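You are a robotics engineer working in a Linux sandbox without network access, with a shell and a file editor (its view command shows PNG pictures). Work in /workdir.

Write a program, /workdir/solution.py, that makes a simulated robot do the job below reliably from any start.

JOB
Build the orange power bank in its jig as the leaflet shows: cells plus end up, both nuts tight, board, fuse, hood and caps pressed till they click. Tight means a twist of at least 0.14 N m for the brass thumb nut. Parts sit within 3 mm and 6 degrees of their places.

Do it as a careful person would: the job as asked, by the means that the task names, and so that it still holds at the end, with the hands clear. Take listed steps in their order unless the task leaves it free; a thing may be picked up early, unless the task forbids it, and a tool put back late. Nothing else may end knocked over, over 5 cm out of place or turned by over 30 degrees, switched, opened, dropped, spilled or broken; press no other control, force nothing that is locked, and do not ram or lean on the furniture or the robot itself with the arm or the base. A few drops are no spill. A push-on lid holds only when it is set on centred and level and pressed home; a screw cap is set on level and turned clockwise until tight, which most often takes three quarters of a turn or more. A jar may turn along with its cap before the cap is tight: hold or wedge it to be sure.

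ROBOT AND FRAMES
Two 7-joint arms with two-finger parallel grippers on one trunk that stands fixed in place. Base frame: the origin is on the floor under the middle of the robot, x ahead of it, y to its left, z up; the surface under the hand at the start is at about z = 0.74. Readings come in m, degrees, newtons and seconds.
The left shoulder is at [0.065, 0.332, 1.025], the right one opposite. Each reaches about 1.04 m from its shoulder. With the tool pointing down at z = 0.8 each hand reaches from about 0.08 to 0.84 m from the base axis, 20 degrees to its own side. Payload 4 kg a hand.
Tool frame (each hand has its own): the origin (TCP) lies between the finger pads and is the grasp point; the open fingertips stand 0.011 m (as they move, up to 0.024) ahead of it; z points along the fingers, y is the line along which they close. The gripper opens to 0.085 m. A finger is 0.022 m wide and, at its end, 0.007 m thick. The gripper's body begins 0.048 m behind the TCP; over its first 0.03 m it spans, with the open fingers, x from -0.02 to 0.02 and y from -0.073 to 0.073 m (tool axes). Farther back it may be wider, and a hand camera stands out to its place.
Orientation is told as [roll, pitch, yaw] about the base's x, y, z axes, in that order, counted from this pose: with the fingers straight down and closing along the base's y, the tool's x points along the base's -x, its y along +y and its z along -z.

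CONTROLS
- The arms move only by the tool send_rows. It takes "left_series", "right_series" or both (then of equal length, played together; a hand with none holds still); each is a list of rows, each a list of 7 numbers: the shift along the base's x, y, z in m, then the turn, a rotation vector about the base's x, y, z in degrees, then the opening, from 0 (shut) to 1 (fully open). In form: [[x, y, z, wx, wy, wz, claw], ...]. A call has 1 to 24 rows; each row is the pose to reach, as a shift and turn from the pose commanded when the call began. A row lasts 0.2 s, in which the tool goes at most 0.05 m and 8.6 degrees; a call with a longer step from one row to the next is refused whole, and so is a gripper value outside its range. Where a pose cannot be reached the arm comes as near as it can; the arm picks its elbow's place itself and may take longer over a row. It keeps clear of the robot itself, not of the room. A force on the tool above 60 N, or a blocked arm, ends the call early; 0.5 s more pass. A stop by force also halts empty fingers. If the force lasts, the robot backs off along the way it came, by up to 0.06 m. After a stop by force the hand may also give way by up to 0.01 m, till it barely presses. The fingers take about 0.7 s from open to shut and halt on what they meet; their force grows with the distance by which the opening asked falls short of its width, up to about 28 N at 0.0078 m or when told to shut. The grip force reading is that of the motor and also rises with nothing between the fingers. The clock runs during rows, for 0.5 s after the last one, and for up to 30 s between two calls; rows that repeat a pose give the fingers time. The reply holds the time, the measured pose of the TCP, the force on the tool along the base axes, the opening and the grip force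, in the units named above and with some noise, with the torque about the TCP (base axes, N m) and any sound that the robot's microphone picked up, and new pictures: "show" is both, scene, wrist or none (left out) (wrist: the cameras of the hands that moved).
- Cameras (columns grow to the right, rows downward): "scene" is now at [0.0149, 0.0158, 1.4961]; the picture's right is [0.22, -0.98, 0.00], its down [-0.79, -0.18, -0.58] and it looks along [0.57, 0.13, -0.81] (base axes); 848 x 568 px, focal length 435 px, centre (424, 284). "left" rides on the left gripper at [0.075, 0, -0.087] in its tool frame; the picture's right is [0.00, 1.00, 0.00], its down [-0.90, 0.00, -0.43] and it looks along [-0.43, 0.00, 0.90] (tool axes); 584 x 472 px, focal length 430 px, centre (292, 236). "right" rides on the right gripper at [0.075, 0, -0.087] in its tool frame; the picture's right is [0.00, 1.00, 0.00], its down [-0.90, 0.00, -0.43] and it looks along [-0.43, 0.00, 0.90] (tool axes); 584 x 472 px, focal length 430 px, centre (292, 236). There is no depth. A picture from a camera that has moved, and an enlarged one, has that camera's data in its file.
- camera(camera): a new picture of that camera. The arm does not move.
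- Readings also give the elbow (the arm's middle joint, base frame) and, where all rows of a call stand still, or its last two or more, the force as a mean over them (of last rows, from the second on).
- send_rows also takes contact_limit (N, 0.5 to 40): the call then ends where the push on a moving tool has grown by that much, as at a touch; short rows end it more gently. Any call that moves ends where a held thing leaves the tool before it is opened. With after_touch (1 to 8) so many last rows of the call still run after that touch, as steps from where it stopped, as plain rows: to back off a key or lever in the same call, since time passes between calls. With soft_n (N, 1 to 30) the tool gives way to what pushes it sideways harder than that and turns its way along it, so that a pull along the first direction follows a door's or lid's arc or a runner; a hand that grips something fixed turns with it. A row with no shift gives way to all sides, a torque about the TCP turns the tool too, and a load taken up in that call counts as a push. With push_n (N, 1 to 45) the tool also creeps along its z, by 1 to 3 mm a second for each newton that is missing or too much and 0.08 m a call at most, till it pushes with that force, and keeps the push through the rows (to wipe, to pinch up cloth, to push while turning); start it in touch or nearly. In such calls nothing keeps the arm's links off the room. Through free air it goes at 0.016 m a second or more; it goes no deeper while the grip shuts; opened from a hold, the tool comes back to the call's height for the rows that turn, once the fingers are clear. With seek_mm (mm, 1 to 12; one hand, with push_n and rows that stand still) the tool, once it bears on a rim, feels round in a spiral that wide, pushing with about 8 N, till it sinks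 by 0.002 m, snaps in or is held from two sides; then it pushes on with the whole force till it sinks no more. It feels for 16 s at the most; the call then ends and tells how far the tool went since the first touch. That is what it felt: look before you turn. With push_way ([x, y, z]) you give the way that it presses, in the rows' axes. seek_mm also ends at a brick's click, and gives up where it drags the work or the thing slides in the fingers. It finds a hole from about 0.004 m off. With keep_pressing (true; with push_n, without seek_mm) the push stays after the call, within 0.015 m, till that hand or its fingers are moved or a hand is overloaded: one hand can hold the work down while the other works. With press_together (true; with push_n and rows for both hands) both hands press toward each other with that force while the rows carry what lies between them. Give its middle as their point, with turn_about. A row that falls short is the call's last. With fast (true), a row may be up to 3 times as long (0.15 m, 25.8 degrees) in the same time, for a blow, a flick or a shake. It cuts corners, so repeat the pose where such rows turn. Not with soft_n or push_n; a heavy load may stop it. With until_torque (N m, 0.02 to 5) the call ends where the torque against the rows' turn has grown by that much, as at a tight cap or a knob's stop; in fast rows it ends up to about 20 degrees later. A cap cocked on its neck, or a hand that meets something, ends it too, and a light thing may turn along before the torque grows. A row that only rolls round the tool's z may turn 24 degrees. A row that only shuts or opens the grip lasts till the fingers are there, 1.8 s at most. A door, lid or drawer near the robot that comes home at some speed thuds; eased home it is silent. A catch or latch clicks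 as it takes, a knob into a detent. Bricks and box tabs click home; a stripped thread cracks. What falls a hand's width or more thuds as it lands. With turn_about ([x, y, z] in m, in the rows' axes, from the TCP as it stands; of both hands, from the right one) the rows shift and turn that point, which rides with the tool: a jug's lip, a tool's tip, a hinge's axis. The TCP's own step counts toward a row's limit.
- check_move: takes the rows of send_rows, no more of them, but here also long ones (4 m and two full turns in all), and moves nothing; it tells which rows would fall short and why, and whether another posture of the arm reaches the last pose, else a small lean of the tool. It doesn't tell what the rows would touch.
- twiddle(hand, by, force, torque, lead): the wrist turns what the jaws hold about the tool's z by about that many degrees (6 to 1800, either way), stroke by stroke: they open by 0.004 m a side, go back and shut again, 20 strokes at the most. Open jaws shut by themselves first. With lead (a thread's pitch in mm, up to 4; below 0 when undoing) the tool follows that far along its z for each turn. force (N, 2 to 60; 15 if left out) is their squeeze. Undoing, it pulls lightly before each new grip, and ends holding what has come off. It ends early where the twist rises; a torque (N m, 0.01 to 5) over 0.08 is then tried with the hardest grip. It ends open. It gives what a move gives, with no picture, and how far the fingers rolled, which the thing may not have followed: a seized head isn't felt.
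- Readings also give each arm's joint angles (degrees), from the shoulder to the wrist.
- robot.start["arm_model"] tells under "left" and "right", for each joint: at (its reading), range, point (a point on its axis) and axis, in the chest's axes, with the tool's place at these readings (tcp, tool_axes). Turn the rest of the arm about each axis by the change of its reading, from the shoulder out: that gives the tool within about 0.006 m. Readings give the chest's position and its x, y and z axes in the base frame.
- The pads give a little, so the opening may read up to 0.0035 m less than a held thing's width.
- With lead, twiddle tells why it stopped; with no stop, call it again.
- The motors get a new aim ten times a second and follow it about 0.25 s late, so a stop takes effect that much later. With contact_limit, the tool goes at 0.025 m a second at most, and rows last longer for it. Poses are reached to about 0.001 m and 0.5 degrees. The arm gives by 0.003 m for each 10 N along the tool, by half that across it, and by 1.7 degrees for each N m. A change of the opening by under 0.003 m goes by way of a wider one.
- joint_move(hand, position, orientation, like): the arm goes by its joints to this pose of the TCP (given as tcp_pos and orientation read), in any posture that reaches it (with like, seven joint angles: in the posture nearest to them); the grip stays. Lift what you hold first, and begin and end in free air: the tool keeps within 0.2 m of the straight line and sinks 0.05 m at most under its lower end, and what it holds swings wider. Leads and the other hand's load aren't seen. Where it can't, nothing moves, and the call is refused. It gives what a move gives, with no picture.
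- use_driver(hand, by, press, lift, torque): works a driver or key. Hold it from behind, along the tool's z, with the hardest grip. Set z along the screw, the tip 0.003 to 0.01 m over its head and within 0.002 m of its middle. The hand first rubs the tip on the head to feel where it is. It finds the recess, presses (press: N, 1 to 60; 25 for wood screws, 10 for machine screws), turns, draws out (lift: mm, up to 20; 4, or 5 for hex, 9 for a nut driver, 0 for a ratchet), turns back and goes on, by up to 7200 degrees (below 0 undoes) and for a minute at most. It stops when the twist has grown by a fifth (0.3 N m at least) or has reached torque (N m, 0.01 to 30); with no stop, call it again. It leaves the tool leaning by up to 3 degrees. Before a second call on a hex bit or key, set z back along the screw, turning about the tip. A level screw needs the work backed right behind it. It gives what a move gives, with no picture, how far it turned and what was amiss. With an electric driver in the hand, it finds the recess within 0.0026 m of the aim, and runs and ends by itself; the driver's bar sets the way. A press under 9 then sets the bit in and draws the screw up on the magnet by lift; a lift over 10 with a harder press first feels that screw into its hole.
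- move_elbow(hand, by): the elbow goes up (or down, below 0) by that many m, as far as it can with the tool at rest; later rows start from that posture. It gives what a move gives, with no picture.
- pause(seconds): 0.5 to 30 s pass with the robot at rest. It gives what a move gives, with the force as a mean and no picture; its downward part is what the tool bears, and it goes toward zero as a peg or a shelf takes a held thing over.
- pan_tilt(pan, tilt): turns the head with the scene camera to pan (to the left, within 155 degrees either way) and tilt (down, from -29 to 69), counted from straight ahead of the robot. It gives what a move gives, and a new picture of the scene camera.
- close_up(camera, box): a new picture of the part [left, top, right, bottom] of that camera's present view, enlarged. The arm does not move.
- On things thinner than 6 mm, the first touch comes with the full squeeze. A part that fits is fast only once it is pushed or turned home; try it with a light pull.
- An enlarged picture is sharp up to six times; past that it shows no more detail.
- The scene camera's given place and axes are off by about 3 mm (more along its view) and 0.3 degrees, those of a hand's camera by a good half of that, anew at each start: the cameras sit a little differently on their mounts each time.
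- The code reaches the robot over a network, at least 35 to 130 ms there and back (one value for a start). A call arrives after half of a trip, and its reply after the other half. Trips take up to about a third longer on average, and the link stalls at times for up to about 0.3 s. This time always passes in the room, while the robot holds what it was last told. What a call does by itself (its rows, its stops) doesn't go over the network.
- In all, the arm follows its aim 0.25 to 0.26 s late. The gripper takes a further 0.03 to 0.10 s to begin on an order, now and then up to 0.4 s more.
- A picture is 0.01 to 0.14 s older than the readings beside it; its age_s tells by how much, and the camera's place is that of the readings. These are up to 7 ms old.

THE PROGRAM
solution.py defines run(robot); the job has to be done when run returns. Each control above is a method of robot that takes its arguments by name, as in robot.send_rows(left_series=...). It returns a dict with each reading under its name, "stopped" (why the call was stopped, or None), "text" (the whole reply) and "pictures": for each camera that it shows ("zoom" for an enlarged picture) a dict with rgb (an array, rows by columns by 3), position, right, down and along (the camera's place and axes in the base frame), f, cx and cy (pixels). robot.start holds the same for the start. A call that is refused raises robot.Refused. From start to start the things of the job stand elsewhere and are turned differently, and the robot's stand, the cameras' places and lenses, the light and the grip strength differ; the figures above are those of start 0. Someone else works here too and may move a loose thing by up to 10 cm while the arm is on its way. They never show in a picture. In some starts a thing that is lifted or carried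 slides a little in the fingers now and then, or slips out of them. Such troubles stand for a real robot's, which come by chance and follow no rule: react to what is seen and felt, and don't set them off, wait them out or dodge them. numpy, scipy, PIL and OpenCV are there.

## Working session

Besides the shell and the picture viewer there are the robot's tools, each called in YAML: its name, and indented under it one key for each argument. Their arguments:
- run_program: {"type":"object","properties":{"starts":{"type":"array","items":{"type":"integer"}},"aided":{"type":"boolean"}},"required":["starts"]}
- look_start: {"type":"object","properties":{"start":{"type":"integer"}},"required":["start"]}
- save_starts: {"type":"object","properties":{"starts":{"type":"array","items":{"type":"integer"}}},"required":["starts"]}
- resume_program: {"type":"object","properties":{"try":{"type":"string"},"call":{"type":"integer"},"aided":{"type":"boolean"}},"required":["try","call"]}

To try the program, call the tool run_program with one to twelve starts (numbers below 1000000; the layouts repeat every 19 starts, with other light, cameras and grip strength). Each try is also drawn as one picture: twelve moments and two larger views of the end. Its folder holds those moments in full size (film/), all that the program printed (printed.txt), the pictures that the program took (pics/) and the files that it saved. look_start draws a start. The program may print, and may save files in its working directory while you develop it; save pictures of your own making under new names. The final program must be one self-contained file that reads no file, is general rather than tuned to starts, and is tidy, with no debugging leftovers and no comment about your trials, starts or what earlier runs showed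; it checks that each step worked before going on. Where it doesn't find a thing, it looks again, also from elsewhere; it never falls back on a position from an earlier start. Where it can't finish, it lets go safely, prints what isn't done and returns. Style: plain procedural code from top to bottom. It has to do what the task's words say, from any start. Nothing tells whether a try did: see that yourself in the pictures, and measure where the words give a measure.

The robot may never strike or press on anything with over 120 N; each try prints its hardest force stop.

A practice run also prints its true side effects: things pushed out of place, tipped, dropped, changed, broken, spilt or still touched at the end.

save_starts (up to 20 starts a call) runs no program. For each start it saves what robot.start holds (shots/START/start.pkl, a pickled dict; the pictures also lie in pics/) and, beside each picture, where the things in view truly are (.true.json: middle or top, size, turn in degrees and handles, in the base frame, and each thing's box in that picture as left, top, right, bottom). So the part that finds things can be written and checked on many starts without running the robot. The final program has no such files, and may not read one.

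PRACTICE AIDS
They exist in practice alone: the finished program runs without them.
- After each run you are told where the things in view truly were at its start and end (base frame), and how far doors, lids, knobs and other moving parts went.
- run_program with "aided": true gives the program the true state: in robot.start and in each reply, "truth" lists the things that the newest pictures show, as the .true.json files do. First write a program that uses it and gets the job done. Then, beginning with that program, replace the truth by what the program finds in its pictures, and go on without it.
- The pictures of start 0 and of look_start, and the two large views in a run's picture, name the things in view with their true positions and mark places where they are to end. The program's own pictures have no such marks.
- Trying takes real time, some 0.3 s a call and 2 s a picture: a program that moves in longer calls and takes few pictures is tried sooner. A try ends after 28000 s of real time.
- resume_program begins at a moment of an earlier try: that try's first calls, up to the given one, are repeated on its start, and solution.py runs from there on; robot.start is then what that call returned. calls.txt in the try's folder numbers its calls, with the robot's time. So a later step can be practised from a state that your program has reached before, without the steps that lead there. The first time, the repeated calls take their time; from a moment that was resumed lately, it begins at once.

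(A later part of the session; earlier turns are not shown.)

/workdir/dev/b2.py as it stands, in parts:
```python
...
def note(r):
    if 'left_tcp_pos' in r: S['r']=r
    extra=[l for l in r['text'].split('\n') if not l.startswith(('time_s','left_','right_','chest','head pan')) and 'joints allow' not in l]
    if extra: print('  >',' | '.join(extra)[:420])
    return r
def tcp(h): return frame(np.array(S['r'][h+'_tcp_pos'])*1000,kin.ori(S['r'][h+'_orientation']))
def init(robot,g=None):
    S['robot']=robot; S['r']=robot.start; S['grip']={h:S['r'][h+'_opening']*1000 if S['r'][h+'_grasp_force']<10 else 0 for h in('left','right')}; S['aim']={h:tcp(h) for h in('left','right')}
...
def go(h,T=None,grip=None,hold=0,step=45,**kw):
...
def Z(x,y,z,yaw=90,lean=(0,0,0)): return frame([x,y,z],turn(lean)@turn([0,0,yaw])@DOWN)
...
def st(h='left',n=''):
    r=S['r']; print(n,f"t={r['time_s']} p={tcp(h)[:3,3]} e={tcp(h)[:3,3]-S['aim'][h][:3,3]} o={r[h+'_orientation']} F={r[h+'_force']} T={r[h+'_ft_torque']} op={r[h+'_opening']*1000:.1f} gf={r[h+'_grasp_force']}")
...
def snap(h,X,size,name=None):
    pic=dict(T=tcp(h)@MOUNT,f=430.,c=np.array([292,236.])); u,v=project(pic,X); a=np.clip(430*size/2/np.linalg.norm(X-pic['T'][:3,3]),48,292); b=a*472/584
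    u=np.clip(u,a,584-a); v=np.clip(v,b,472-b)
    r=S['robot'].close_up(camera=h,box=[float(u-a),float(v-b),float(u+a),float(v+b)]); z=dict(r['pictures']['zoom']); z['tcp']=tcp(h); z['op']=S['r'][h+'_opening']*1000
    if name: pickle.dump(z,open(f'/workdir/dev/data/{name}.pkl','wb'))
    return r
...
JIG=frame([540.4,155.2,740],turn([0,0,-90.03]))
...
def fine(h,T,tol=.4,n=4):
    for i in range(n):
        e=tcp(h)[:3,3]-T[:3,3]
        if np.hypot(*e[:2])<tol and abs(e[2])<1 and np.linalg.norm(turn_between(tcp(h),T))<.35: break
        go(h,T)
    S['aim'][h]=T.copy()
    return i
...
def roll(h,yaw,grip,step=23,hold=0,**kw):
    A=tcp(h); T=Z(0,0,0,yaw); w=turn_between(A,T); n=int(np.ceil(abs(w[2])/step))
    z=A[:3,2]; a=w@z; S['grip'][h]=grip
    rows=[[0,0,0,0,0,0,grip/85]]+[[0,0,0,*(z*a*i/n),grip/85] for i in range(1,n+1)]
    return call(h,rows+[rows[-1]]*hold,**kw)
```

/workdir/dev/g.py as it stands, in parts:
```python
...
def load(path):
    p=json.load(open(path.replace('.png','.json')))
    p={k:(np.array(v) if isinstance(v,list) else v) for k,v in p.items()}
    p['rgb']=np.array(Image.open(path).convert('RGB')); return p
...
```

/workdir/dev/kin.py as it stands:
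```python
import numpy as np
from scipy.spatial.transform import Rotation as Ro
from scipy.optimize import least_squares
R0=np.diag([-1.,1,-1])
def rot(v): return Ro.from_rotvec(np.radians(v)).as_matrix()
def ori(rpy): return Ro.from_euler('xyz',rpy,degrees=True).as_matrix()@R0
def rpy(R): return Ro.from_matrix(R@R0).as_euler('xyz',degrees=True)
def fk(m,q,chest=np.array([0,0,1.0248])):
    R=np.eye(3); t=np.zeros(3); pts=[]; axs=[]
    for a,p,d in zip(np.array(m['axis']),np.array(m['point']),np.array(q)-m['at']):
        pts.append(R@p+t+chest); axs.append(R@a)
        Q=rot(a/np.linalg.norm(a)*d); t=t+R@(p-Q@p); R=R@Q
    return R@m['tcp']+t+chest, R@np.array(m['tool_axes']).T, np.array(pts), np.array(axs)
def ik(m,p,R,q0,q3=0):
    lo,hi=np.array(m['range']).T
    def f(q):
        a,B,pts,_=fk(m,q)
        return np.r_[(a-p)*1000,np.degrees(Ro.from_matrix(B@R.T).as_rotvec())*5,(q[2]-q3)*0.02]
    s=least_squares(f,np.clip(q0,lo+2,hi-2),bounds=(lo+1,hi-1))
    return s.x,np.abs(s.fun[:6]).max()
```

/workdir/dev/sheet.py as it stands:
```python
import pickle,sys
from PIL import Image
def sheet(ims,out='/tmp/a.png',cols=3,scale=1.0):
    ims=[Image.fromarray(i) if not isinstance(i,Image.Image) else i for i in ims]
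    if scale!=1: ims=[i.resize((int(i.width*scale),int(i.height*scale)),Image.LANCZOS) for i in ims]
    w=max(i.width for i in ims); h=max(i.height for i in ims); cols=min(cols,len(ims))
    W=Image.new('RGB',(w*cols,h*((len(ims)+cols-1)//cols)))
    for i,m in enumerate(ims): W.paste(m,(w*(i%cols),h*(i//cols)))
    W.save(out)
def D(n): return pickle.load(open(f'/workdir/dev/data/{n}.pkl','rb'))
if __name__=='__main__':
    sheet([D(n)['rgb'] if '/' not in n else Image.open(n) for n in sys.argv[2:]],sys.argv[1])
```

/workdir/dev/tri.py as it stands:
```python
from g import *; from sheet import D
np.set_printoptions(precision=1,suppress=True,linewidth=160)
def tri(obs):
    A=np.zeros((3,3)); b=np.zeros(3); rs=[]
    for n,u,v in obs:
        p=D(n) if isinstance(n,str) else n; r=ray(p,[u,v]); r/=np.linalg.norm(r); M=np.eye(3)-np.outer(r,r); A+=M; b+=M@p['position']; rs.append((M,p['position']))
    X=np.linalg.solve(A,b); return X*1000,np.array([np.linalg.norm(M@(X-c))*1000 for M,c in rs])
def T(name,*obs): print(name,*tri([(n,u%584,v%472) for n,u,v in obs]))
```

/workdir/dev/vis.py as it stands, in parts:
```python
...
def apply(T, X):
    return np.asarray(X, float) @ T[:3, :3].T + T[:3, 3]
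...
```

resume_program:
  try: "016_start0"
  call: 272
  aided: true

```text
start 0: the program ran to its end; ended at 435 s after 36 calls; force stops 0; side effects: bank nut1 is still touched; picture: runs/017_start0/film.png
truly, at the start (base frame, m): teal cell middle [0.686, 0.39, 0.775], turned -130.0 degrees; teal cell middle [0.686, 0.35, 0.775], turned -93.0 degrees; teal cell middle [0.686, 0.31, 0.775], turned -56.0 degrees; teal cell middle [0.686, 0.27, 0.775], turned -19.0 degrees; teal cell middle [0.63, 0.439, 0.772], turned 158.0 degrees; teal cell middle [0.644, 0.35, 0.775], turned 55.0 degrees; teal cell middle [0.644, 0.31, 0.775], turned 92.0 degrees; teal cell middle [0.644, 0.27, 0.775], turned 129.0 degrees; white cell spacer middle [0.451, -0.019, 0.746], turned -84.0 degrees; red contact plate middle [0.399, 0.218, 0.748], turned -175.0 degrees; brass thumb nut middle [0.738, 0.125, 0.745], turned 82.0 degrees; brass thumb nut middle [0.642, -0.118, 0.745], turned -170.0 degrees; blue control board middle [0.564, 0.338, 0.757], turned -79.0 degrees; yellow fuse middle [0.477, -0.097, 0.743], turned -20.0 degrees; orange hood middle [0.682, -0.002, 0.771], turned -86.0 degrees; blue button cap middle [0.654, 0.14, 0.746], turned -62.0 degrees
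truly, at the end (base frame, m): white cell spacer middle [0.54, 0.156, 0.807], turned -91.0 degrees; red contact plate middle [0.54, 0.155, 0.821], turned -91.0 degrees; brass thumb nut middle [0.549, 0.212, 0.82], turned 58.0 degrees; brass thumb nut middle [0.642, -0.118, 0.745], turned -170.0 degrees; blue control board middle [0.564, 0.338, 0.757], turned -79.0 degrees; yellow fuse middle [0.477, -0.097, 0.743], turned -20.0 degrees; orange hood middle [0.682, -0.002, 0.771], turned -86.0 degrees; blue button cap middle [0.654, 0.14, 0.746], turned -62.0 degrees; black dust cap middle [0.539, 0.001, 0.746], turned -174.0 degrees; black dust cap middle [0.659, 0.194, 0.746], turned -148.0 degrees; black cell case middle [0.54, 0.155, 0.783], turned -90.0 degrees; power bank leaflet middle [0.874, 0.155, 0.873], turned -90.0 degrees; red press pad middle [0.54, -0.29, 0.744], turned 0.0 degrees; red press pad middle [0.54, -0.203, 0.744], turned 0.0 degrees; cream corner block middle [0.653, -0.198, 0.751], turned -86.0 degrees
-0.03, 0.06] op=20.0 gf=28.1
s8 t=403.3 p=[548.7 212.7 843.9] e=[-0.7  0.5  1.1] o=[-0.1, -0.2, 76.0] F=[0.8, -1.7, 0.5] T=[-0.01, -0.04, 0.05] op=19.6 gf=28.7
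[(62.0, [0.815, 0.825])]
s9 t=405.1 p=[549.1 213.4 844. ] e=[-0.3  1.2  1.2] o=[-0.1, -0.3, 69.0] F=[1.3, 2.4, -0.2] T=[-0.03, -0.03, 0.08] op=19.6 gf=28.1
s10 t=406.7 p=[549.  212.3 844. ] e=[-0.4  0.1  1.2] o=[0.0, -0.3, 61.8] F=[1.5, 1.7, 3.3] T=[0.05, -0.05, 0.08] op=20.3 gf=27.7
s11 t=408.3 p=[548.5 211.7 843.9] e=[-0.9 -0.5  1.1] o=[0.1, -0.3, 55.1] F=[-0.9, -0.8, 0.9] T=[0.0, 0.01, 0.03] op=20.3 gf=27.9
s12 t=409.9 p=[549.2 213.1 844. ] e=[-0.2  0.9  1.2] o=[0.2, -0.7, 48.0] F=[2.8, 1.4, -0.7] T=[-0.03, -0.1, 0.17] op=19.7 gf=28.2
[(61.0, [0.815, 0.825])]
shut t=414.7 p=[549.1 212.2 842.3] e=[-0.3  0.  -0.5] o=[-0.1, -0.1, 131.7] F=[-1.0, 0.2, -0.9] T=[0.0, 0.05, -0.06] op=19.8 gf=27.7
s1 t=416.3 p=[549.1 212.1 842.3] e=[-0.3 -0.1 -0.5] o=[-0.1, -0.1, 125.3] F=[-0.7, -0.4, -0.7] T=[-0.02, 0.0, 0.11] op=19.8 gf=27.7
s2 t=417.9 p=[549.1 212.  842.3] e=[-0.3 -0.2 -0.5] o=[-0.2, 0.0, 118.3] F=[0.2, -2.1, 0.4] T=[-0.04, 0.03, 0.07] op=19.3 gf=27.9
s3 t=419.5 p=[549.3 212.7 842.3] e=[-0.1  0.5 -0.5] o=[0.2, 0.0, 110.7] F=[0.4, -0.4, -0.6] T=[-0.02, 0.02, 0.11] op=19.9 gf=27.9
s4 t=421.1 p=[549.3 213.  842.2] e=[-0.1  0.8 -0.6] o=[0.1, -0.1, 104.1] F=[0.2, 0.5, 0.0] T=[0.02, -0.01, 0.05] op=19.9 gf=28.5
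[(60.0, [0.815, 0.825])]
s5 t=422.9 p=[549.4 212.4 842.3] e=[-0.   0.2 -0.5] o=[0.0, -0.1, 97.1] F=[0.6, -0.6, 0.4] T=[0.0, 0.01, 0.06] op=19.4 gf=28.0
s6 t=424.5 p=[549.4 212.7 842.3] e=[-0.   0.5 -0.5] o=[0.0, -0.1, 89.9] F=[-0.2, 0.4, -0.4] T=[-0.05, -0.04, 0.12] op=19.4 gf=28.1
s7 t=426.1 p=[549.4 212.6 842.3] e=[-0.   0.4 -0.5] o=[-0.1, -0.1, 83.1] F=[-0.1, -0.1, -0.7] T=[-0.04, -0.05, 0.11] op=20.1 gf=27.9
s8 t=427.7 p=[549.5 212.7 842.3] e=[ 0.1  0.5 -0.5] o=[-0.1, -0.2, 76.0] F=[0.2, 1.2, 0.0] T=[-0.02, -0.04, 0.08] op=20.1 gf=28.0
[(59.0, [0.815, 0.825])]
s9 t=429.7 p=[549.4 212.1 842.3] e=[-0.  -0.1 -0.5] o=[-0.1, -0.2, 69.0] F=[0.2, -0.2, -0.5] T=[-0.01, -0.02, 0.15] op=19.6 gf=27.8
s10 t=431.3 p=[549.6 212.4 842.2] e=[ 0.2  0.2 -0.6] o=[0.1, 0.0, 61.8] F=[-0.3, 0.7, 0.0] T=[-0.04, 0.04, 0.2] op=20.2 gf=27.6
s11 t=432.9 p=[549.8 212.6 842.2] e=[ 0.4  0.4 -0.6] o=[0.0, 0.0, 55.2] F=[0.4, 0.3, -0.1] T=[0.0, -0.03, 0.09] op=20.2 gf=28.3
s12 t=434.6 p=[549.  211.7 842.3] e=[-0.4 -0.5 -0.5] o=[-0.1, -0.1, 47.7] F=[-1.6, -0.5, 0.3] T=[-0.03, -0.02, 0.06] op=19.6 gf=27.7
[(58.0, [0.815, 0.825])]
```

```bash
cd /workdir/dev; cut -c1-200 ../runs/017*/printed.txt | sed 's/p=.* o=/o=/' | head -20
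```

```text
start t=385.9 o=[0.2, -0.8, 53.5] F=[0.6, 0.3, 0.1] T=[-0.02, 0.02, 0.1] op=19.5 gf=28.3
shut t=390.3 o=[-0.1, -0.4, 131.4] F=[-1.7, 0.7, 0.7] T=[-0.03, 0.05, -0.09] op=19.9 gf=27.7
s1 t=391.9 o=[-0.3, -0.2, 125.4] F=[2.5, 0.3, 0.0] T=[-0.02, -0.08, 0.15] op=19.9 gf=27.4
s2 t=393.5 o=[-0.2, -0.4, 118.0] F=[0.6, 0.7, 0.0] T=[0.04, -0.11, 0.12] op=19.9 gf=27.6
s3 t=395.1 o=[-0.2, -0.5, 111.0] F=[0.2, 0.5, -0.2] T=[0.01, -0.01, 0.1] op=19.8 gf=27.8
s4 t=396.8 o=[0.0, -0.6, 103.9] F=[0.5, 2.5, -0.5] T=[0.04, -0.01, 0.07] op=19.8 gf=27.8
[(62.0, [0.815, 0.825])]
s5 t=398.5 o=[-0.1, -0.2, 97.0] F=[1.0, 0.1, -0.5] T=[0.02, -0.01, 0.06] op=19.6 gf=28.4
s6 t=400.1 o=[-0.2, -0.2, 90.4] F=[2.4, 0.8, -0.4] T=[0.03, -0.02, 0.12] op=20.0 gf=27.8
s7 t=401.7 o=[0.0, -0.2, 82.8] F=[2.9, 0.8, -0.2] T=[0.03, -0.03, 0.06] op=20.0 gf=28.1
s8 t=403.3 o=[-0.1, -0.2, 76.0] F=[0.8, -1.7, 0.5] T=[-0.01, -0.04, 0.05] op=19.6 gf=28.7
[(62.0, [0.815, 0.825])]
s9 t=405.1 o=[-0.1, -0.3, 69.0] F=[1.3, 2.4, -0.2] T=[-0.03, -0.03, 0.08] op=19.6 gf=28.1
s10 t=406.7 o=[0.0, -0.3, 61.8] F=[1.5, 1.7, 3.3] T=[0.05, -0.05, 0.08] op=20.3 gf=27.7
s11 t=408.3 o=[0.1, -0.3, 55.1] F=[-0.9, -0.8, 0.9] T=[0.0, 0.01, 0.03] op=20.3 gf=27.9
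s12 t=409.9 o=[0.2, -0.7, 48.0] F=[2.8, 1.4, -0.7] T=[-0.03, -0.1, 0.17] op=19.7 gf=28.2
[(61.0, [0.815, 0.825])]
shut t=414.7 o=[-0.1, -0.1, 131.7] F=[-1.0, 0.2, -0.9] T=[0.0, 0.05, -0.06] op=19.8 gf=27.7
s1 t=416.3 o=[-0.1, -0.1, 125.3] F=[-0.7, -0.4, -0.7] T=[-0.02, 0.0, 0.11] op=19.8 gf=27.7
s2 t=417.9 o=[-0.2, 0.0, 118.3] F=[0.2, -2.1, 0.4] T=[-0.04, 0.03, 0.07] op=19.3 gf=27.9
```

```bash
cd /workdir; cat > solution.py <<'E'
import sys,os; sys.path.insert(0,'/workdir/dev')
from b2 import *
h='left'
def nut(): print('   nut',[(t['yaw'],t['foot_top_z']) for t in snap(h,apply(tcp(h),[0,0,20]),80)['truth'] if 'nut' in t['name']][:1])
def run(robot):
    init(robot); st(h,'start')
    c=apply(JIG,[-57,9,0])
    def ready(yaw,z=841.5):
        go(h,grip=26); roll(h,yaw,26); fine(h,Z(c[0],c[1],z,yaw))
    for tq in (0.15,0.2,0.3):
        ready(110)
        r=note(robot.twiddle(hand=h,by=50,force=28,torque=tq,lead=0.8)); st(h,f'tw{tq}'); nut()
    for tq in (0.15,0.2,0.3):
        ready(132); r=roll(h,48,0,step=8,until_torque=tq); st(h,f'roll{tq}'); nut()
    ready(132); r=roll(h,48,0,step=23); st(h,f'rollfast'); nut()
E
```

```text
(no output)
```

resume_program:
  try: "016_start0"
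  call: 272
  aided: true

```text
start 0: the program ran to its end; ended at 469 s after 55 calls; force stops 0; side effects: bank nut1 is still touched; picture: runs/018_start0/film.png
truly, at the start (base frame, m): teal cell middle [0.686, 0.39, 0.775], turned -130.0 degrees; teal cell middle [0.686, 0.35, 0.775], turned -93.0 degrees; teal cell middle [0.686, 0.31, 0.775], turned -56.0 degrees; teal cell middle [0.686, 0.27, 0.775], turned -19.0 degrees; teal cell middle [0.63, 0.439, 0.772], turned 158.0 degrees; teal cell middle [0.644, 0.35, 0.775], turned 55.0 degrees; teal cell middle [0.644, 0.31, 0.775], turned 92.0 degrees; teal cell middle [0.644, 0.27, 0.775], turned 129.0 degrees; white cell spacer middle [0.451, -0.019, 0.746], turned -84.0 degrees; red contact plate middle [0.399, 0.218, 0.748], turned -175.0 degrees; brass thumb nut middle [0.738, 0.125, 0.745], turned 82.0 degrees; brass thumb nut middle [0.642, -0.118, 0.745], turned -170.0 degrees; blue control board middle [0.564, 0.338, 0.757], turned -79.0 degrees; yellow fuse middle [0.477, -0.097, 0.743], turned -20.0 degrees; orange hood middle [0.682, -0.002, 0.771], turned -86.0 degrees; blue button cap middle [0.654, 0.14, 0.746], turned -62.0 degrees
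truly, at the end (base frame, m): white cell spacer middle [0.54, 0.155, 0.807], turned -91.0 degrees; red contact plate middle [0.54, 0.155, 0.821], turned -91.0 degrees; brass thumb nut middle [0.549, 0.212, 0.82], turned 59.0 degrees; brass thumb nut middle [0.642, -0.118, 0.745], turned -170.0 degrees; blue control board middle [0.564, 0.338, 0.757], turned -79.0 degrees; yellow fuse middle [0.477, -0.097, 0.743], turned -20.0 degrees; orange hood middle [0.682, -0.002, 0.771], turned -86.0 degrees; blue button cap middle [0.654, 0.14, 0.746], turned -62.0 degrees; black dust cap middle [0.539, 0.001, 0.746], turned -174.0 degrees; black dust cap middle [0.659, 0.194, 0.746], turned -148.0 degrees; black cell case middle [0.54, 0.155, 0.783], turned -90.0 degrees; power bank leaflet middle [0.874, 0.155, 0.873], turned -90.0 degrees; red press pad middle [0.54, -0.29, 0.744], turned 0.0 degrees; red press pad middle [0.54, -0.203, 0.744], turned 0.0 degrees; cream corner block middle [0.653, -0.198, 0.751], turned -86.0 degrees
start t=385.9 p=[548.8 212.  842.6] e=[0. 0. 0.] o=[0.2, -0.8, 53.5] F=[0.6, 0.3, 0.1] T=[-0.02, 0.02, 0.1] op=19.5 gf=28.3
  > fingers rolled: 1.0 | strokes: 2 | stopped: the twist at the wrist rose to the torque asked for
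tw0.15 t=403.3 p=[549.3 211.  841.7] e=[-0.1 -1.2  0.2] o=[-0.1, -0.2, 102.0] F=[0.3, -0.2, -0.5] T=[0.04, 0.0, 0.02] op=30.8 gf=0.0
   nut [(71.0, [0.815, 0.825])]
  > fingers rolled: 2.0 | strokes: 2 | stopped: the twist at the wrist rose to the torque asked for
tw0.2 t=420.9 p=[549.3 211.2 841.2] e=[-0.1 -1.  -0.3] o=[-0.1, 0.2, 94.8] F=[0.4, 0.4, 0.7] T=[0.0, 0.04, 0.0] op=30.2 gf=0.1
   nut [(67.0, [0.815, 0.825])]
  > fingers rolled: 50.0 | strokes: 1
tw0.3 t=433.1 p=[549.3 212.2 841.8] e=[-0.1  0.   0.3] o=[0.0, -0.2, 59.7] F=[-0.3, -0.7, -0.9] T=[0.01, -0.02, 0.01] op=30.9 gf=0.0
   nut [(63.0, [0.815, 0.825])]
  > stopped in row 3 (left hand): the torque grew by the amount asked; the commanded pose is now the measured one
roll0.15 t=441.6 p=[548.8 212.6 840.6] e=[-0.6  0.4 -0.9] o=[0.0, 0.0, 130.0] F=[-1.0, 1.2, -0.1] T=[-0.03, 0.09, -0.12] op=20.0 gf=27.7
   nut [(64.0, [0.815, 0.825])]
  > stopped in row 4 (left hand): the torque grew by the amount asked; the commanded pose is now the measured one
roll0.2 t=448.9 p=[549.5 212.2 841.5] e=[0.1 0.  0. ] o=[0.1, 0.0, 120.3] F=[-0.5, 0.3, 0.3] T=[0.0, 0.02, -0.14] op=19.4 gf=27.5
   nut [(64.0, [0.815, 0.825])]
roll0.3 t=460.1 p=[549.6 212.1 841.3] e=[ 0.2 -0.1 -0.2] o=[-0.1, -0.1, 48.0] F=[-1.8, 0.8, -0.2] T=[0.0, 0.0, 0.07] op=19.7 gf=27.7
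   nut [(62.0, [0.815, 0.825])]
rollfast t=468.5 p=[550.1 212.2 841.2] e=[ 0.7  0.  -0.3] o=[0.0, 0.1, 48.1] F=[0.3, 0.7, -0.6] T=[0.03, -0.03, 0.01] op=19.3 gf=27.4
   nut [(59.0, [0.815, 0.825])]
```

```bash
cd /workdir; cat runs/00[89]_start0/solution.py | head -60; cat dev/m4.py dev/m5.py | cut -c1-260; python - <<'E'
import json
d=json.load(open('/workdir/shots/0/pics/000_scene.true.json'))
print(type(d))
for t in (d if isinstance(d,list) else d['things']): print({k:v for k,v in t.items() if k!='box'})
E
```

```text
import sys,os; sys.path.insert(0,'/workdir/dev')
from base import *
np.set_printoptions(precision=1,suppress=True,linewidth=200)
def run(robot):
    init(robot); park()
    P0=np.array([.54,.155,.9]); R=ori([0,0,180])
    jmove('left',P0,R); cmd=P0.copy()
    def rows(d,hold=0,n=1,**kw):
        nonlocal cmd
        d=np.array(d)/1000; cmd=cmd+d
        rr=[[*(d*(i+1)/n),0,0,0,1] for i in range(n)]; rr+=[rr[-1]]*hold
        r=note(robot.send_rows(left_series=[[float(v) for v in x] for x in rr],**kw))
        print('step',d*1000,hold,kw,'err',(pose('left')[0]-cmd)*1000,r['left_orientation'],r['time_s'])
    print((pose('left')[0]-cmd)*1000)
    for d,h in (([0,0,0],0),([0,0,0],4),([20,0,0],0),([0,0,0],0),([0,0,0],4),([.3,0,0],0),([.3,0,0],0),([.3,0,0],0),([-.3,0,0],0),([-.3,0,0],0),([-.3,0,0],0),([-.3,0,0],0),([0,.3,0],0),([0,.3,0],0),([0,.3,0],0),([0,-.3,0],0),([0,-.3,0],0),([0,0,-20],0),([0,0,-2],0),([0,0,-2],0),([0,0,20],0),([0,30,0],0),([0,0,0],0),([0,-30,0],3),([0,0,0],0)):
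        rows(d,h)
    rows([0,0,-10],contact_limit=5); rows([0,0,-10],n=5,contact_limit=5); rows([0,0,10],n=5)
    V=np.array([.40,.20,.95])
    Rr=rot([-15,0,0])@np.array([[0,0,-1],[-1,0,0],[0,1,0]]).T
    pr=V-Rr@(CAM+.26*ALONG)
    for n,X,yaw,w,sz,z in (('spacer',[.451,-.019],-84,.049,.16,.766),('plate',[.399,.218],-175,.046,.16,.7625),('board',[.564,.338],-79,.04,.11,.768),('black',[.539,.001],186,.012,.04,.769),('blue',[.654,.14],180,.014,.04,.769),('nut',[.738,.125],100,.02,.04,.767),('hood',[.682,-.002],-86,.058,.17,.80)):
      try:
        R=ori([0,0,yaw]); g=min(1,(w+.016)/.085); zz=.89 if n=='hood' else .87
        jmove('left',[*X,zz],R); move('left',[*X,z+.01],R,grip=g); move('left',[*X,z],R,contact_limit=6); print(n,st('left')[:150])
        p,_=pose('left'); move('left',grip=0,hold=2); print(n,st('left')[:150]); move('left',[*X,.89]); snap('left',pose('left')[0]-[0,0,.02],max(.06,sz),f'{n}_held')
        Vn=V+[0,0,.03*(n=='hood')]
        jmove('left',Vn,ori([0,0,180])); jmove('right',pr,Rr); snap('right',pose('left')[0]-[0,0,.02+.02*(n=='hood')],sz,f'{n}_s0'); print('s0',st('left')[:70])
        move('left',Vn,ori([0,0,90])); snap('right',pose('left')[0]-[0,0,.02+.02*(n=='hood')],sz/1.5,f'{n}_s1'); print('s1',st('left')[:70])
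        move('left',Vn+[0,-.02,.06],rot([-35,0,0])@ori([0,0,180])); snap('right',pose('left')[0]+pose('left')[1]@[0,0,.025+.03*(n=='hood')],sz,f'{n}_s2'); print('s2',st('left')[:70])
        move('right',pr-[0.05,.3,0])
        jmove('left',[*X,.89],R); move('left',p+[0,0,.01],R); move('left',p,R,contact_limit=5); move('left',grip=g,hold=2); move('left',[*X,.89])
      except robot.Refused as e: print(n,e)
import sys,os; sys.path.insert(0,'/workdir/dev')
from b2 import *
h='left'
def run(robot):
    init(robot); park()
    src=[(686.3,270.3),(686.3,310.3),(686.3,350.3),(686.3,390.3),(644.3,270.3),(644.3,310.3),(644.3,350.3),(630,439)]
    dst=[(i*24,j*24) for j in(.5,-.5) for i in(1.5,.5,-.5,-1.5)]
    for k,(s,d) in enumerate(zip(src,dst)):
        top=808 if k<7 else 805
        G=Z(*s,top-13,90,(15*(k==7),0,0))@frame([0,0,-24.3]); 
        go(h,up(G,75),grip=29); go(h,G); go(h,grip=0); st(h,f'grasp{k}')
        go(h,up(G,80))
        if k in(0,7): snap(h,apply(tcp(h),[0,0,40]),90,f'cell_held{k}')
        P=frame(apply(JIG,[*d,48+52]),G[:3,:3])@frame([0,0,-24.3])
        go(h,up(P,45)); go(h,up(P,3)); st(h,'above')
        go(h,up(P,-24),contact_limit=6); st(h,'in')
        go(h,grip=26); go(h,up(P,45))
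        if k in (0,7): truth(snap(h,apply(JIG,[0,0,70]),160,f'cells{k}'),'cell')
    G=Z(452,-18.8,743+tip(49),-83.8)
    jmove(h,up(G,110)); go(h,G,grip=62); go(h,grip=0); st(h,'spacer'); go(h,up(G,110)); snap(h,apply(tcp(h),[0,0,20]),170,'spacer_h')
    P=J(0,0,84+3+tip(49),-90); go(h,up(P,15)); go(h,P); st(h,'above')
    go(h,up(P,-30),contact_limit=6); st(h,'in'); go(h,grip=60); go(h,up(P,60)); truth(snap(h,apply(JIG,[0,0,70]),160,'spacer_in'),'spacer')
    G=frame([399.6,218.2,740],turn([0,0,-174.7]))@frame([0,-7,2.4+24.4],turn([0,0,0])@DOWN)
    go(h,up(G,110)); go(h,G,grip=24); go(h,grip=0); st(h,'plate'); go(h,up(G,110)); snap(h,apply(tcp(h),[0,0,20]),170,'plate_h')
    P=J(0,-7,84+2.4+24.4,-90); go(h,up(P,15)); go(h,P); st(h,'above')
    go(h,up(P,-20),contact_limit=6); st(h,'in'); go(h,grip=24); go(h,up(P,60)); truth(snap(h,apply(JIG,[0,0,70]),160,'plate_in'),'plate')
    G=Z(738.6,125.3,742.5+24.3,90)
    jmove(h,up(G,110)); go(h,G,grip=32); go(h,grip=0); st(h,'nut'); go(h,up(G,110)); snap(h,apply(tcp(h),[0,0,20]),50,'nut_h')
from meas import *
import sys
C=X6(np.array([-0.4,1.4,2.2,0,-0.15,0.3]))
L=lambda n:P(n,C)
def Z(x,y,z,yaw): return frame([x,y,z],turn([0,0,yaw]))
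ims=[]
def go(build,par,T,names,step,fixed=(),**kw):
    STEP[0]=step; pics=[L(n) for n in names]
    m,(T,),_=shapefit(build,par,[T],[pics],fixed=fixed,**kw); ims.extend(draw(m,T,p,.4) for p in pics[:2])
def spacer(Ln,W,H,p,hd,sx,sy,sd):
    return [(rect(Ln,W,r=4),0,H,'light')],[(disc(hd,i*p,j*p),H,'light') for i in(-1.5,-.5,.5,1.5) for j in(-.5,.5)]+[(disc(sd,s*sx,sy),H,'light') for s in(-1,1)]
go(spacer,dict(Ln=132,W=48,H=10,p=24,hd=19.4,sx=57,sy=9,sd=6.4),Z(451,-19,740,-84),['spacer0','spacer1'],2)
def plate(Ln,W,H,sx,sy,sd,gx,gy,gd,gz,cl,cw,cy,cz):
    return [(rect(Ln,W,r=3),0,H,'red'),(rect(cl,cw,0,cy,r=1),H,cz,'dark')]+[(disc(gd,s*gx,gy,6),H,gz,None) for s in(-1,1)],[(disc(sd,s*sx,sy),H,'red') for s in(-1,1)]
go(plate,dict(Ln=132,W=46,H=1.6,sx=57,sy=9,sd=6.4,gx=34,gy=9,gd=8,gz=9,cl=30,cw=14,cy=-7,cz=9),Z(399,218,740,-175),['plate0','plate1'],2,fixed=('H','gx','gy','gd','gz'))
def board(Ln,W,H,gx,gy,gd,ux,uy,ul,uw,uz,fy,fl,fw,fz,sl,sw,by,bw,bz):
    return [(rect(Ln,W,r=2),0,H,'blue'),(rect(fl,fw,0,fy,r=1),H,fz,'dark'),(rect(bw,bw,0,by,r=1),H,bz,'dark')]+[(rect(ul,uw,s*ux,uy,r=1),H,uz,'light') for s in(-1,1)],[(disc(gd,s*gx,gy),H,'blue') for s in(-1,1)]+[(rect(sl,sw,0,fy),fz,'light')]
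go(board,dict(Ln=84,W=40,H=1.6,gx=34,gy=9,gd=5.5,ux=24,uy=-7,ul=15,uw=8,uz=17,fy=12,fl=23,fw=9,fz=7,sl=16,sw=3,by=-7,bw=8,bz=6),Z(564,338,749,-79),['board0','board1'],1.5,fixed=('H',))
def hood(Ln,W,H,ux,uy,ul,uw,bd):
    return [(rect(Ln,W,r=5),0,H,'orange')],[(rect(ul,uw,s*ux,uy),H,'light') for s in(-1,1)]+[(disc(bd,0,uy),H,'light')]
go(hood,dict(Ln=144,W=58,H=63,ux=24,uy=-7,ul=13,uw=6,bd=8.6),Z(682,-2,740,-86),['hood0','hood1'],1.5,fixed=('H',))
def bar(Ln,W,H,x0,x1,x2,x3,fl,fw,bd,ul,uw):
    return [(rect(Ln,W,r=3),0,H,'dark')],[(rect(fl,fw,x0),H,'light'),(disc(bd,x1),H,'light'),(rect(ul,uw,x2),H,'light'),(rect(ul,uw,x3),H,'light')]
go(bar,dict(Ln=160,W=26,H=12,x0=-64,x1=-22,x2=20,x3=64,fl=15,fw=2.4,bd=8,ul=13,uw=5.4),Z(588,-36,740,-90),['bar0','bar1'],1.5,fixed=('H',),reaches=(4,4,3,2,1,.6,.4))
def fuse(Ln,W,H,bx,bl,bz):
    return [(rect(Ln,W),0,H,'yellow')]+[(rect(bl,1.2,s*bx),-bz,0,None) for s in(-1,1)],[]
go(fuse,dict(Ln=19,W=5.5,H=11,bx=4.6,bl=5,bz=5),frame([476,-94.5,742.8],turn([0,0,-20])@turn([90,0,0])),['fuse0','fuse1'],.7,fixed=('bx','bl','bz'),reaches=(2,2,1,.6,.4))
sheet(ims[::2])
from meas import *
np.set_printoptions(precision=1)
def side(n,y,pts):
    pic=P(n); e=pic['T'][:3,3]; o=[]
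    for u,v in pts:
        r=rays(pic,[u%584,v%472]); X=e+r*(y-e[1])/r[1]; o.append(X[[0,2]])
    o=np.array(o); print(n,' '.join(str(tuple(np.round(x-o[0],1).tolist())) for x in o[1:]),' first',o[0])
side('spacer_s0',200-24.5,[(24,217),(24,261),(552,213),(552,257)])
side('plate_s0',200-16,[(1192,216),(1192,222.5),(1733,219)])
side('plate_s0',200+15,[(1329,219),(1329,250),(1329,272),(1315,240),(1345,240),(1322,258),(1337,258),(1595,273)])
side('plate_s1',200-66,[(167,703),(167,715),(500,703)])
side('plate_s1',200-34,[(378,703),(378,748),(378,780),(356,735),(400,735),(366,760),(390,760)])
side('plate_s1',200-15,[(280,700),(280,728),(254,728),(324,728)])
side('board_s0',200-20,[(1214,709),(1214,718),(1697,714)])
side('board_s0',200-12,[(1292,714),(1292,778),(1368,778),(1540,781),(1616,781)])
side('board_s1',200-42,[(103,1202),(103,1215),(478,1207)])
side('board_s1',200-31,[(184,1205),(184,1339),(246,1339)])
side('board_s1',200-11,[(345,1190),(345,1233),(416,1233)])
side('black_s0',200-2.3,[(225,149),(346,149),(225,168)])
side('black_s1',200-6,[(845,149),(891,146),(846,191),(893,189)])
side('black_s1',200-9.5,[(813,197),(932,188),(815,282),(933,272)])
side('blue_s0',200,[(255,612),(328,612),(262,602),(291,602),(291,641),(219,641),(363,641)])
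C=X6(np.array([-0.4,1.4,2.2,0,-0.15,0.3]))
L=lambda n:P(n,C)
def top(n,z,pts):
    o=on_plane(L(n),[(u%584,v%472) for u,v in pts],z); print(n,[tuple(np.round(x[:2],1).tolist()) for x in o])
import tri as t
def T3(name,*obs):
    A=np.zeros((3,3)); b=np.zeros(3)
    for n,u,v in obs:
        p=L(n); r=rays(p,[u%584,v%472]); M=np.eye(3)-np.outer(r,r); A+=M; b+=M@p['T'][:3,3]
    print(name,np.linalg.solve(A,b))
T3('barhole',('bar0',1392,265),('bar1',301,779)); T3('barslot',('bar0',1258,265),('bar1',261,876))
top('bar0',750,[(1209,265),(1718,265),(1460,224),(1460,305),(1234,262),(1283,270),(1379,265),(1406,265),(1506,256),(1547,274),(1646,256),(1688,274)])
top('hood0',803,[(196,256),(240,253.5),(197,277),(283,259),(312,259)])
top('black0',752,[(1438,240),(1574,220),(1451,380),(1588,360),(1500,184),(1520,410)])
top('blue1',751,[(799,700),(962,700),(811,700),(950,700)])
top('nut1',750,[(1353,697),(1586,697),(1432,697),(1508,697),(1439,697),(1502,697)])
top('fuse0',743.3,[(292,139),(246,125),(230,171),(276,187),(256,238),(210,223),(195,270),(240,286)])
top('rack0',762,[(692,700),(1067,700),(880,611),(880,793),(706,755),(756,755)])
T3('rackhole',('rack0',731,755),('rack1',1459,816))
T3('rackcorner',('rack0',1065,612),('rack1',1445,465))
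top('rack0',808,[(790,646),(846,646),(796,646),(838,646),(804,646),(831,646)])
T3('stud L',('jig0',309,103),('jig2',697,273),('jig3',1452,425),('jig6',1452,874))
T3('stud R',('jig0',307,449),('jig2',1096,273),('jig3',1445,65),('jig6',1445,680))
T3('postR',('jig3',1446,50),('jig6',1447,610),('jig2',1074,238))
T3('contact',('jig5',920,655),('jig3',1510,157))
top('jig5',750,[(860,656),(920,656),(847,656),(873,656),(860,716)])
T3('b button',('board0',303,273),('board1',922,254)); T3('b usbL',('board0',173,299),('board1',900,368)); T3('b slot',('board0',285,171),('board1',821,219)); T3('b holeL',('board0',114,218),('board1',813,361))
T3('p peg1',('plate0',1479,114),('plate1',187,665)); T3('p hole1',('plate0',1473,43),('plate1',117,625)); T3('p conn',('plate0',1443,233),('plate1',289,724))
<class 'dict'>
{'name': 'teal cell', 'centre': [0.686, 0.39, 0.775], 'size': [0.018, 0.018, 0.065], 'yaw': -130.0, 'tilt': 0, 'foot_top_z': [0.743, 0.808]}
{'name': 'teal cell', 'centre': [0.686, 0.35, 0.775], 'size': [0.018, 0.018, 0.065], 'yaw': -93.0, 'tilt': 0, 'foot_top_z': [0.743, 0.808]}
{'name': 'teal cell', 'centre': [0.686, 0.31, 0.775], 'size': [0.018, 0.018, 0.065], 'yaw': -56.0, 'tilt': 0, 'foot_top_z': [0.743, 0.808]}
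{'name': 'teal cell', 'centre': [0.686, 0.27, 0.775], 'size': [0.018, 0.018, 0.065], 'yaw': -19.0, 'tilt': 0, 'foot_top_z': [0.743, 0.808]}
{'name': 'teal cell', 'centre': [0.63, 0.439, 0.772], 'size': [0.018, 0.018, 0.065], 'yaw': 158.0, 'tilt': 0, 'foot_top_z': [0.74, 0.805]}
{'name': 'teal cell', 'centre': [0.644, 0.35, 0.775], 'size': [0.018, 0.018, 0.065], 'yaw': 55.0, 'tilt': 0, 'foot_top_z': [0.743, 0.808]}
{'name': 'teal cell', 'centre': [0.644, 0.31, 0.775], 'size': [0.018, 0.018, 0.065], 'yaw': 92.0, 'tilt': 0, 'foot_top_z': [0.743, 0.808]}
{'name': 'teal cell', 'centre': [0.644, 0.27, 0.775], 'size': [0.018, 0.018, 0.065], 'yaw': 129.0, 'tilt': 0, 'foot_top_z': [0.743, 0.808]}
{'name': 'white cell spacer', 'centre': [0.451, -0.019, 0.746], 'size': [0.132, 0.049, 0.011], 'yaw': -84.0, 'tilt': 0, 'foot_top_z': [0.74, 0.751]}
{'name': 'red contact plate', 'centre': [0.399, 0.218, 0.748], 'size': [0.132, 0.046, 0.016], 'yaw': -175.0, 'tilt': 0, 'foot_top_z': [0.74, 0.755]}
{'name': 'brass thumb nut', 'centre': [0.738, 0.125, 0.745], 'size': [0.02, 0.02, 0.01], 'yaw': 82.0, 'tilt': 0, 'foot_top_z': [0.74, 0.75]}
{'name': 'brass thumb nut', 'centre': [0.642, -0.118, 0.745], 'size': [0.02, 0.02, 0.01], 'yaw': -170.0, 'tilt': 0, 'foot_top_z': [0.74, 0.75]}
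{'name': 'blue control board', 'centre': [0.564, 0.338, 0.757], 'size': [0.084, 0.04, 0.017], 'yaw': -79.0, 'tilt': 0, 'foot_top_z': [0.749, 0.766]}
{'name': 'yellow fuse', 'centre': [0.477, -0.097, 0.743], 'size': [0.019, 0.006, 0.016], 'yaw': -20.0, 'tilt': 90, 'foot_top_z': [0.74, 0.745]}
{'name': 'orange hood', 'centre': [0.682, -0.002, 0.771], 'size': [0.144, 0.058, 0.063], 'yaw': -86.0, 'tilt': 0, 'foot_top_z': [0.74, 0.803]}
{'name': 'blue button cap', 'centre': [0.654, 0.14, 0.746], 'size': [0.014, 0.014, 0.011], 'yaw': -62.0, 'tilt': 0, 'foot_top_z': [0.74, 0.751]}
```

```bash
cd /workdir/dev; python m4.py 2>&1 | cut -c1-300; python m5.py | tail -32 | cut -c1-250; python sheet.py /tmp/a.png fuse0 fuse1 black0 black1 blue1 board1
```

```text
{'Ln': 132.43, 'W': 49.11, 'H': 59.61, 'p': 24.06, 'hd': 19.56, 'sx': 57.13, 'sy': 9.09, 'sd': 6.44} med 0.049
 pose [452.39 -18.59 690.92] [  0.78   0.01 -83.79]
{'Ln': 131.47, 'W': 45.56, 'H': 1.6, 'sx': 56.8, 'sy': 9.05, 'sd': 6.36, 'gx': 34.0, 'gy': 9.0, 'gd': 8.0, 'gz': 9.0, 'cl': 30.04, 'cw': 15.04, 'cy': -6.42, 'cz': 11.01} med 0.029
 pose [399.62 218.22 740.56] [   1.3     0.04 -174.61]
{'Ln': 83.7, 'W': 39.69, 'H': 1.6, 'gx': 34.0, 'gy': 7.91, 'gd': 5.17, 'ux': 24.36, 'uy': -8.87, 'ul': 13.78, 'uw': 6.57, 'uz': 16.03, 'fy': 10.87, 'fl': 23.04, 'fw': 9.06, 'fz': 6.25, 'sl': 15.75, 'sw': 3.0, 'by': -8.1, 'bw': 8.28, 'bz': 5.66} med 0.057
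 pose [564.63 338.56 749.2 ] [ -1.56  -0.45 -79.33]
{'Ln': 146.0, 'W': 58.76, 'H': 63.0, 'ux': 24.11, 'uy': -8.25, 'ul': 12.57, 'uw': 5.6, 'bd': 8.47} med 0.034
 pose [683.17  -1.85 736.19] [  0.34   0.01 -85.81]
{'Ln': 161.16, 'W': 21.65, 'H': 12.0, 'x0': -28.15, 'x1': -22.13, 'x2': 276.88, 'x3': 103.45, 'fl': 17.21, 'fw': 13.7, 'bd': 14.97, 'ul': 11.02, 'uw': 12.4} med 0.002
 pose [587.69 -34.62 738.68] [ -2.13   0.39 -89.97]
{'Ln': 18.46, 'W': 4.94, 'H': 10.94, 'bx': 4.6, 'bl': 5.0, 'bz': 5.0} med 0.019
 pose [478.11 -94.16 743.43] [ 89.59  -1.16 -19.86]
board_s0 (0.3, 11.6) (-13.5, 11.6) (-44.6, 12.1) (-58.4, 12.1)  first [430.2 929.1]
board_s1 (0.0, 1.4) (-39.5, 0.5)  first [419.9 927.1]
board_s1 (0.1, 15.1) (-6.8, 15.1)  first [411.9 928.7]
board_s1 (-0.0, 5.2) (-8.6, 5.2)  first [393.6 929.3]
black_s0 (-11.7, -0.0) (0.0, 1.8)  first [406.2 920.6]
black_s1 (-4.4, -0.3) (-0.1, 4.0) (-4.6, 3.8)  first [402.8 919.8]
black_s1 (-11.2, -0.9) (-0.2, 8.1) (-11.3, 7.1)  first [405.8 924.1]
blue_s0 (-7.1, 0.0) (-0.7, -1.0) (-3.5, -1.0) (-3.5, 2.8) (3.5, 2.8) (-10.5, 2.8)  first [404.  920.1]
barhole [580.3 -12.3 750.6]
barslot [580.4  30.  750.7]
bar0 [(580.5, 45.7), (579.9, -115.3), (593.2, -33.8), (567.5, -33.7), (581.4, 37.7), (578.8, 22.3), (580.3, -8.1), (580.3, -16.7), (583.0, -48.3), (577.3, -61.3), (582.9, -92.5), (577.1, -105.9)]
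hood0 [(675.9, 28.4), (676.7, 15.0), (669.5, 28.1), (675.0, 1.9), (675.0, -7.0)]
black0 [(544.1, 8.1), (545.7, -3.4), (532.1, 7.1), (533.8, -4.6), (548.8, 2.8), (529.5, 1.2)]
blue1 [(661.2, 142.7), (648.1, 138.0), (660.2, 142.4), (649.1, 138.4)]
nut1 [(748.0, 128.6), (729.3, 122.0), (741.6, 126.4), (735.6, 124.2), (741.1, 126.2), (736.0, 124.4)]
fuse0 [(484.7, -96.1), (486.0, -92.2), (482.0, -90.7), (480.6, -94.7), (476.1, -93.0), (477.5, -89.0), (473.4, -87.6), (471.9, -91.5)]
rack0 [(667.0, 405.7), (666.2, 254.8), (702.1, 329.8), (628.7, 330.2), (644.6, 400.6), (644.5, 380.3)]
rackhole [644.5 390.9 760.4]
rackcorner [682.4 303.5 923.2]
rack0 [(686.4, 359.2), (686.3, 341.0), (686.4, 357.3), (686.3, 343.6), (686.4, 354.7), (686.4, 345.9)]
stud L [549.6 212.4 822.6]
stud R [549.4  97.8 821.2]
postR [549.6  97.9 798.5]
contact [528.7 143.  757.4]
jig5 [(553.0, 143.1), (529.1, 143.2), (558.1, 143.1), (547.8, 143.2), (553.1, 167.0)]
b button [556.8 337.1 763.7]
b usbL [552.2 360.7 764.7]
b slot [575.4 340.5 755.3]
b holeL [566.2 373.4 750.4]
p peg1 [434.1 213.3 756.5]
p hole1 [457.6 214.8 741. ]
p conn [399.2 224.2 750.2]
```

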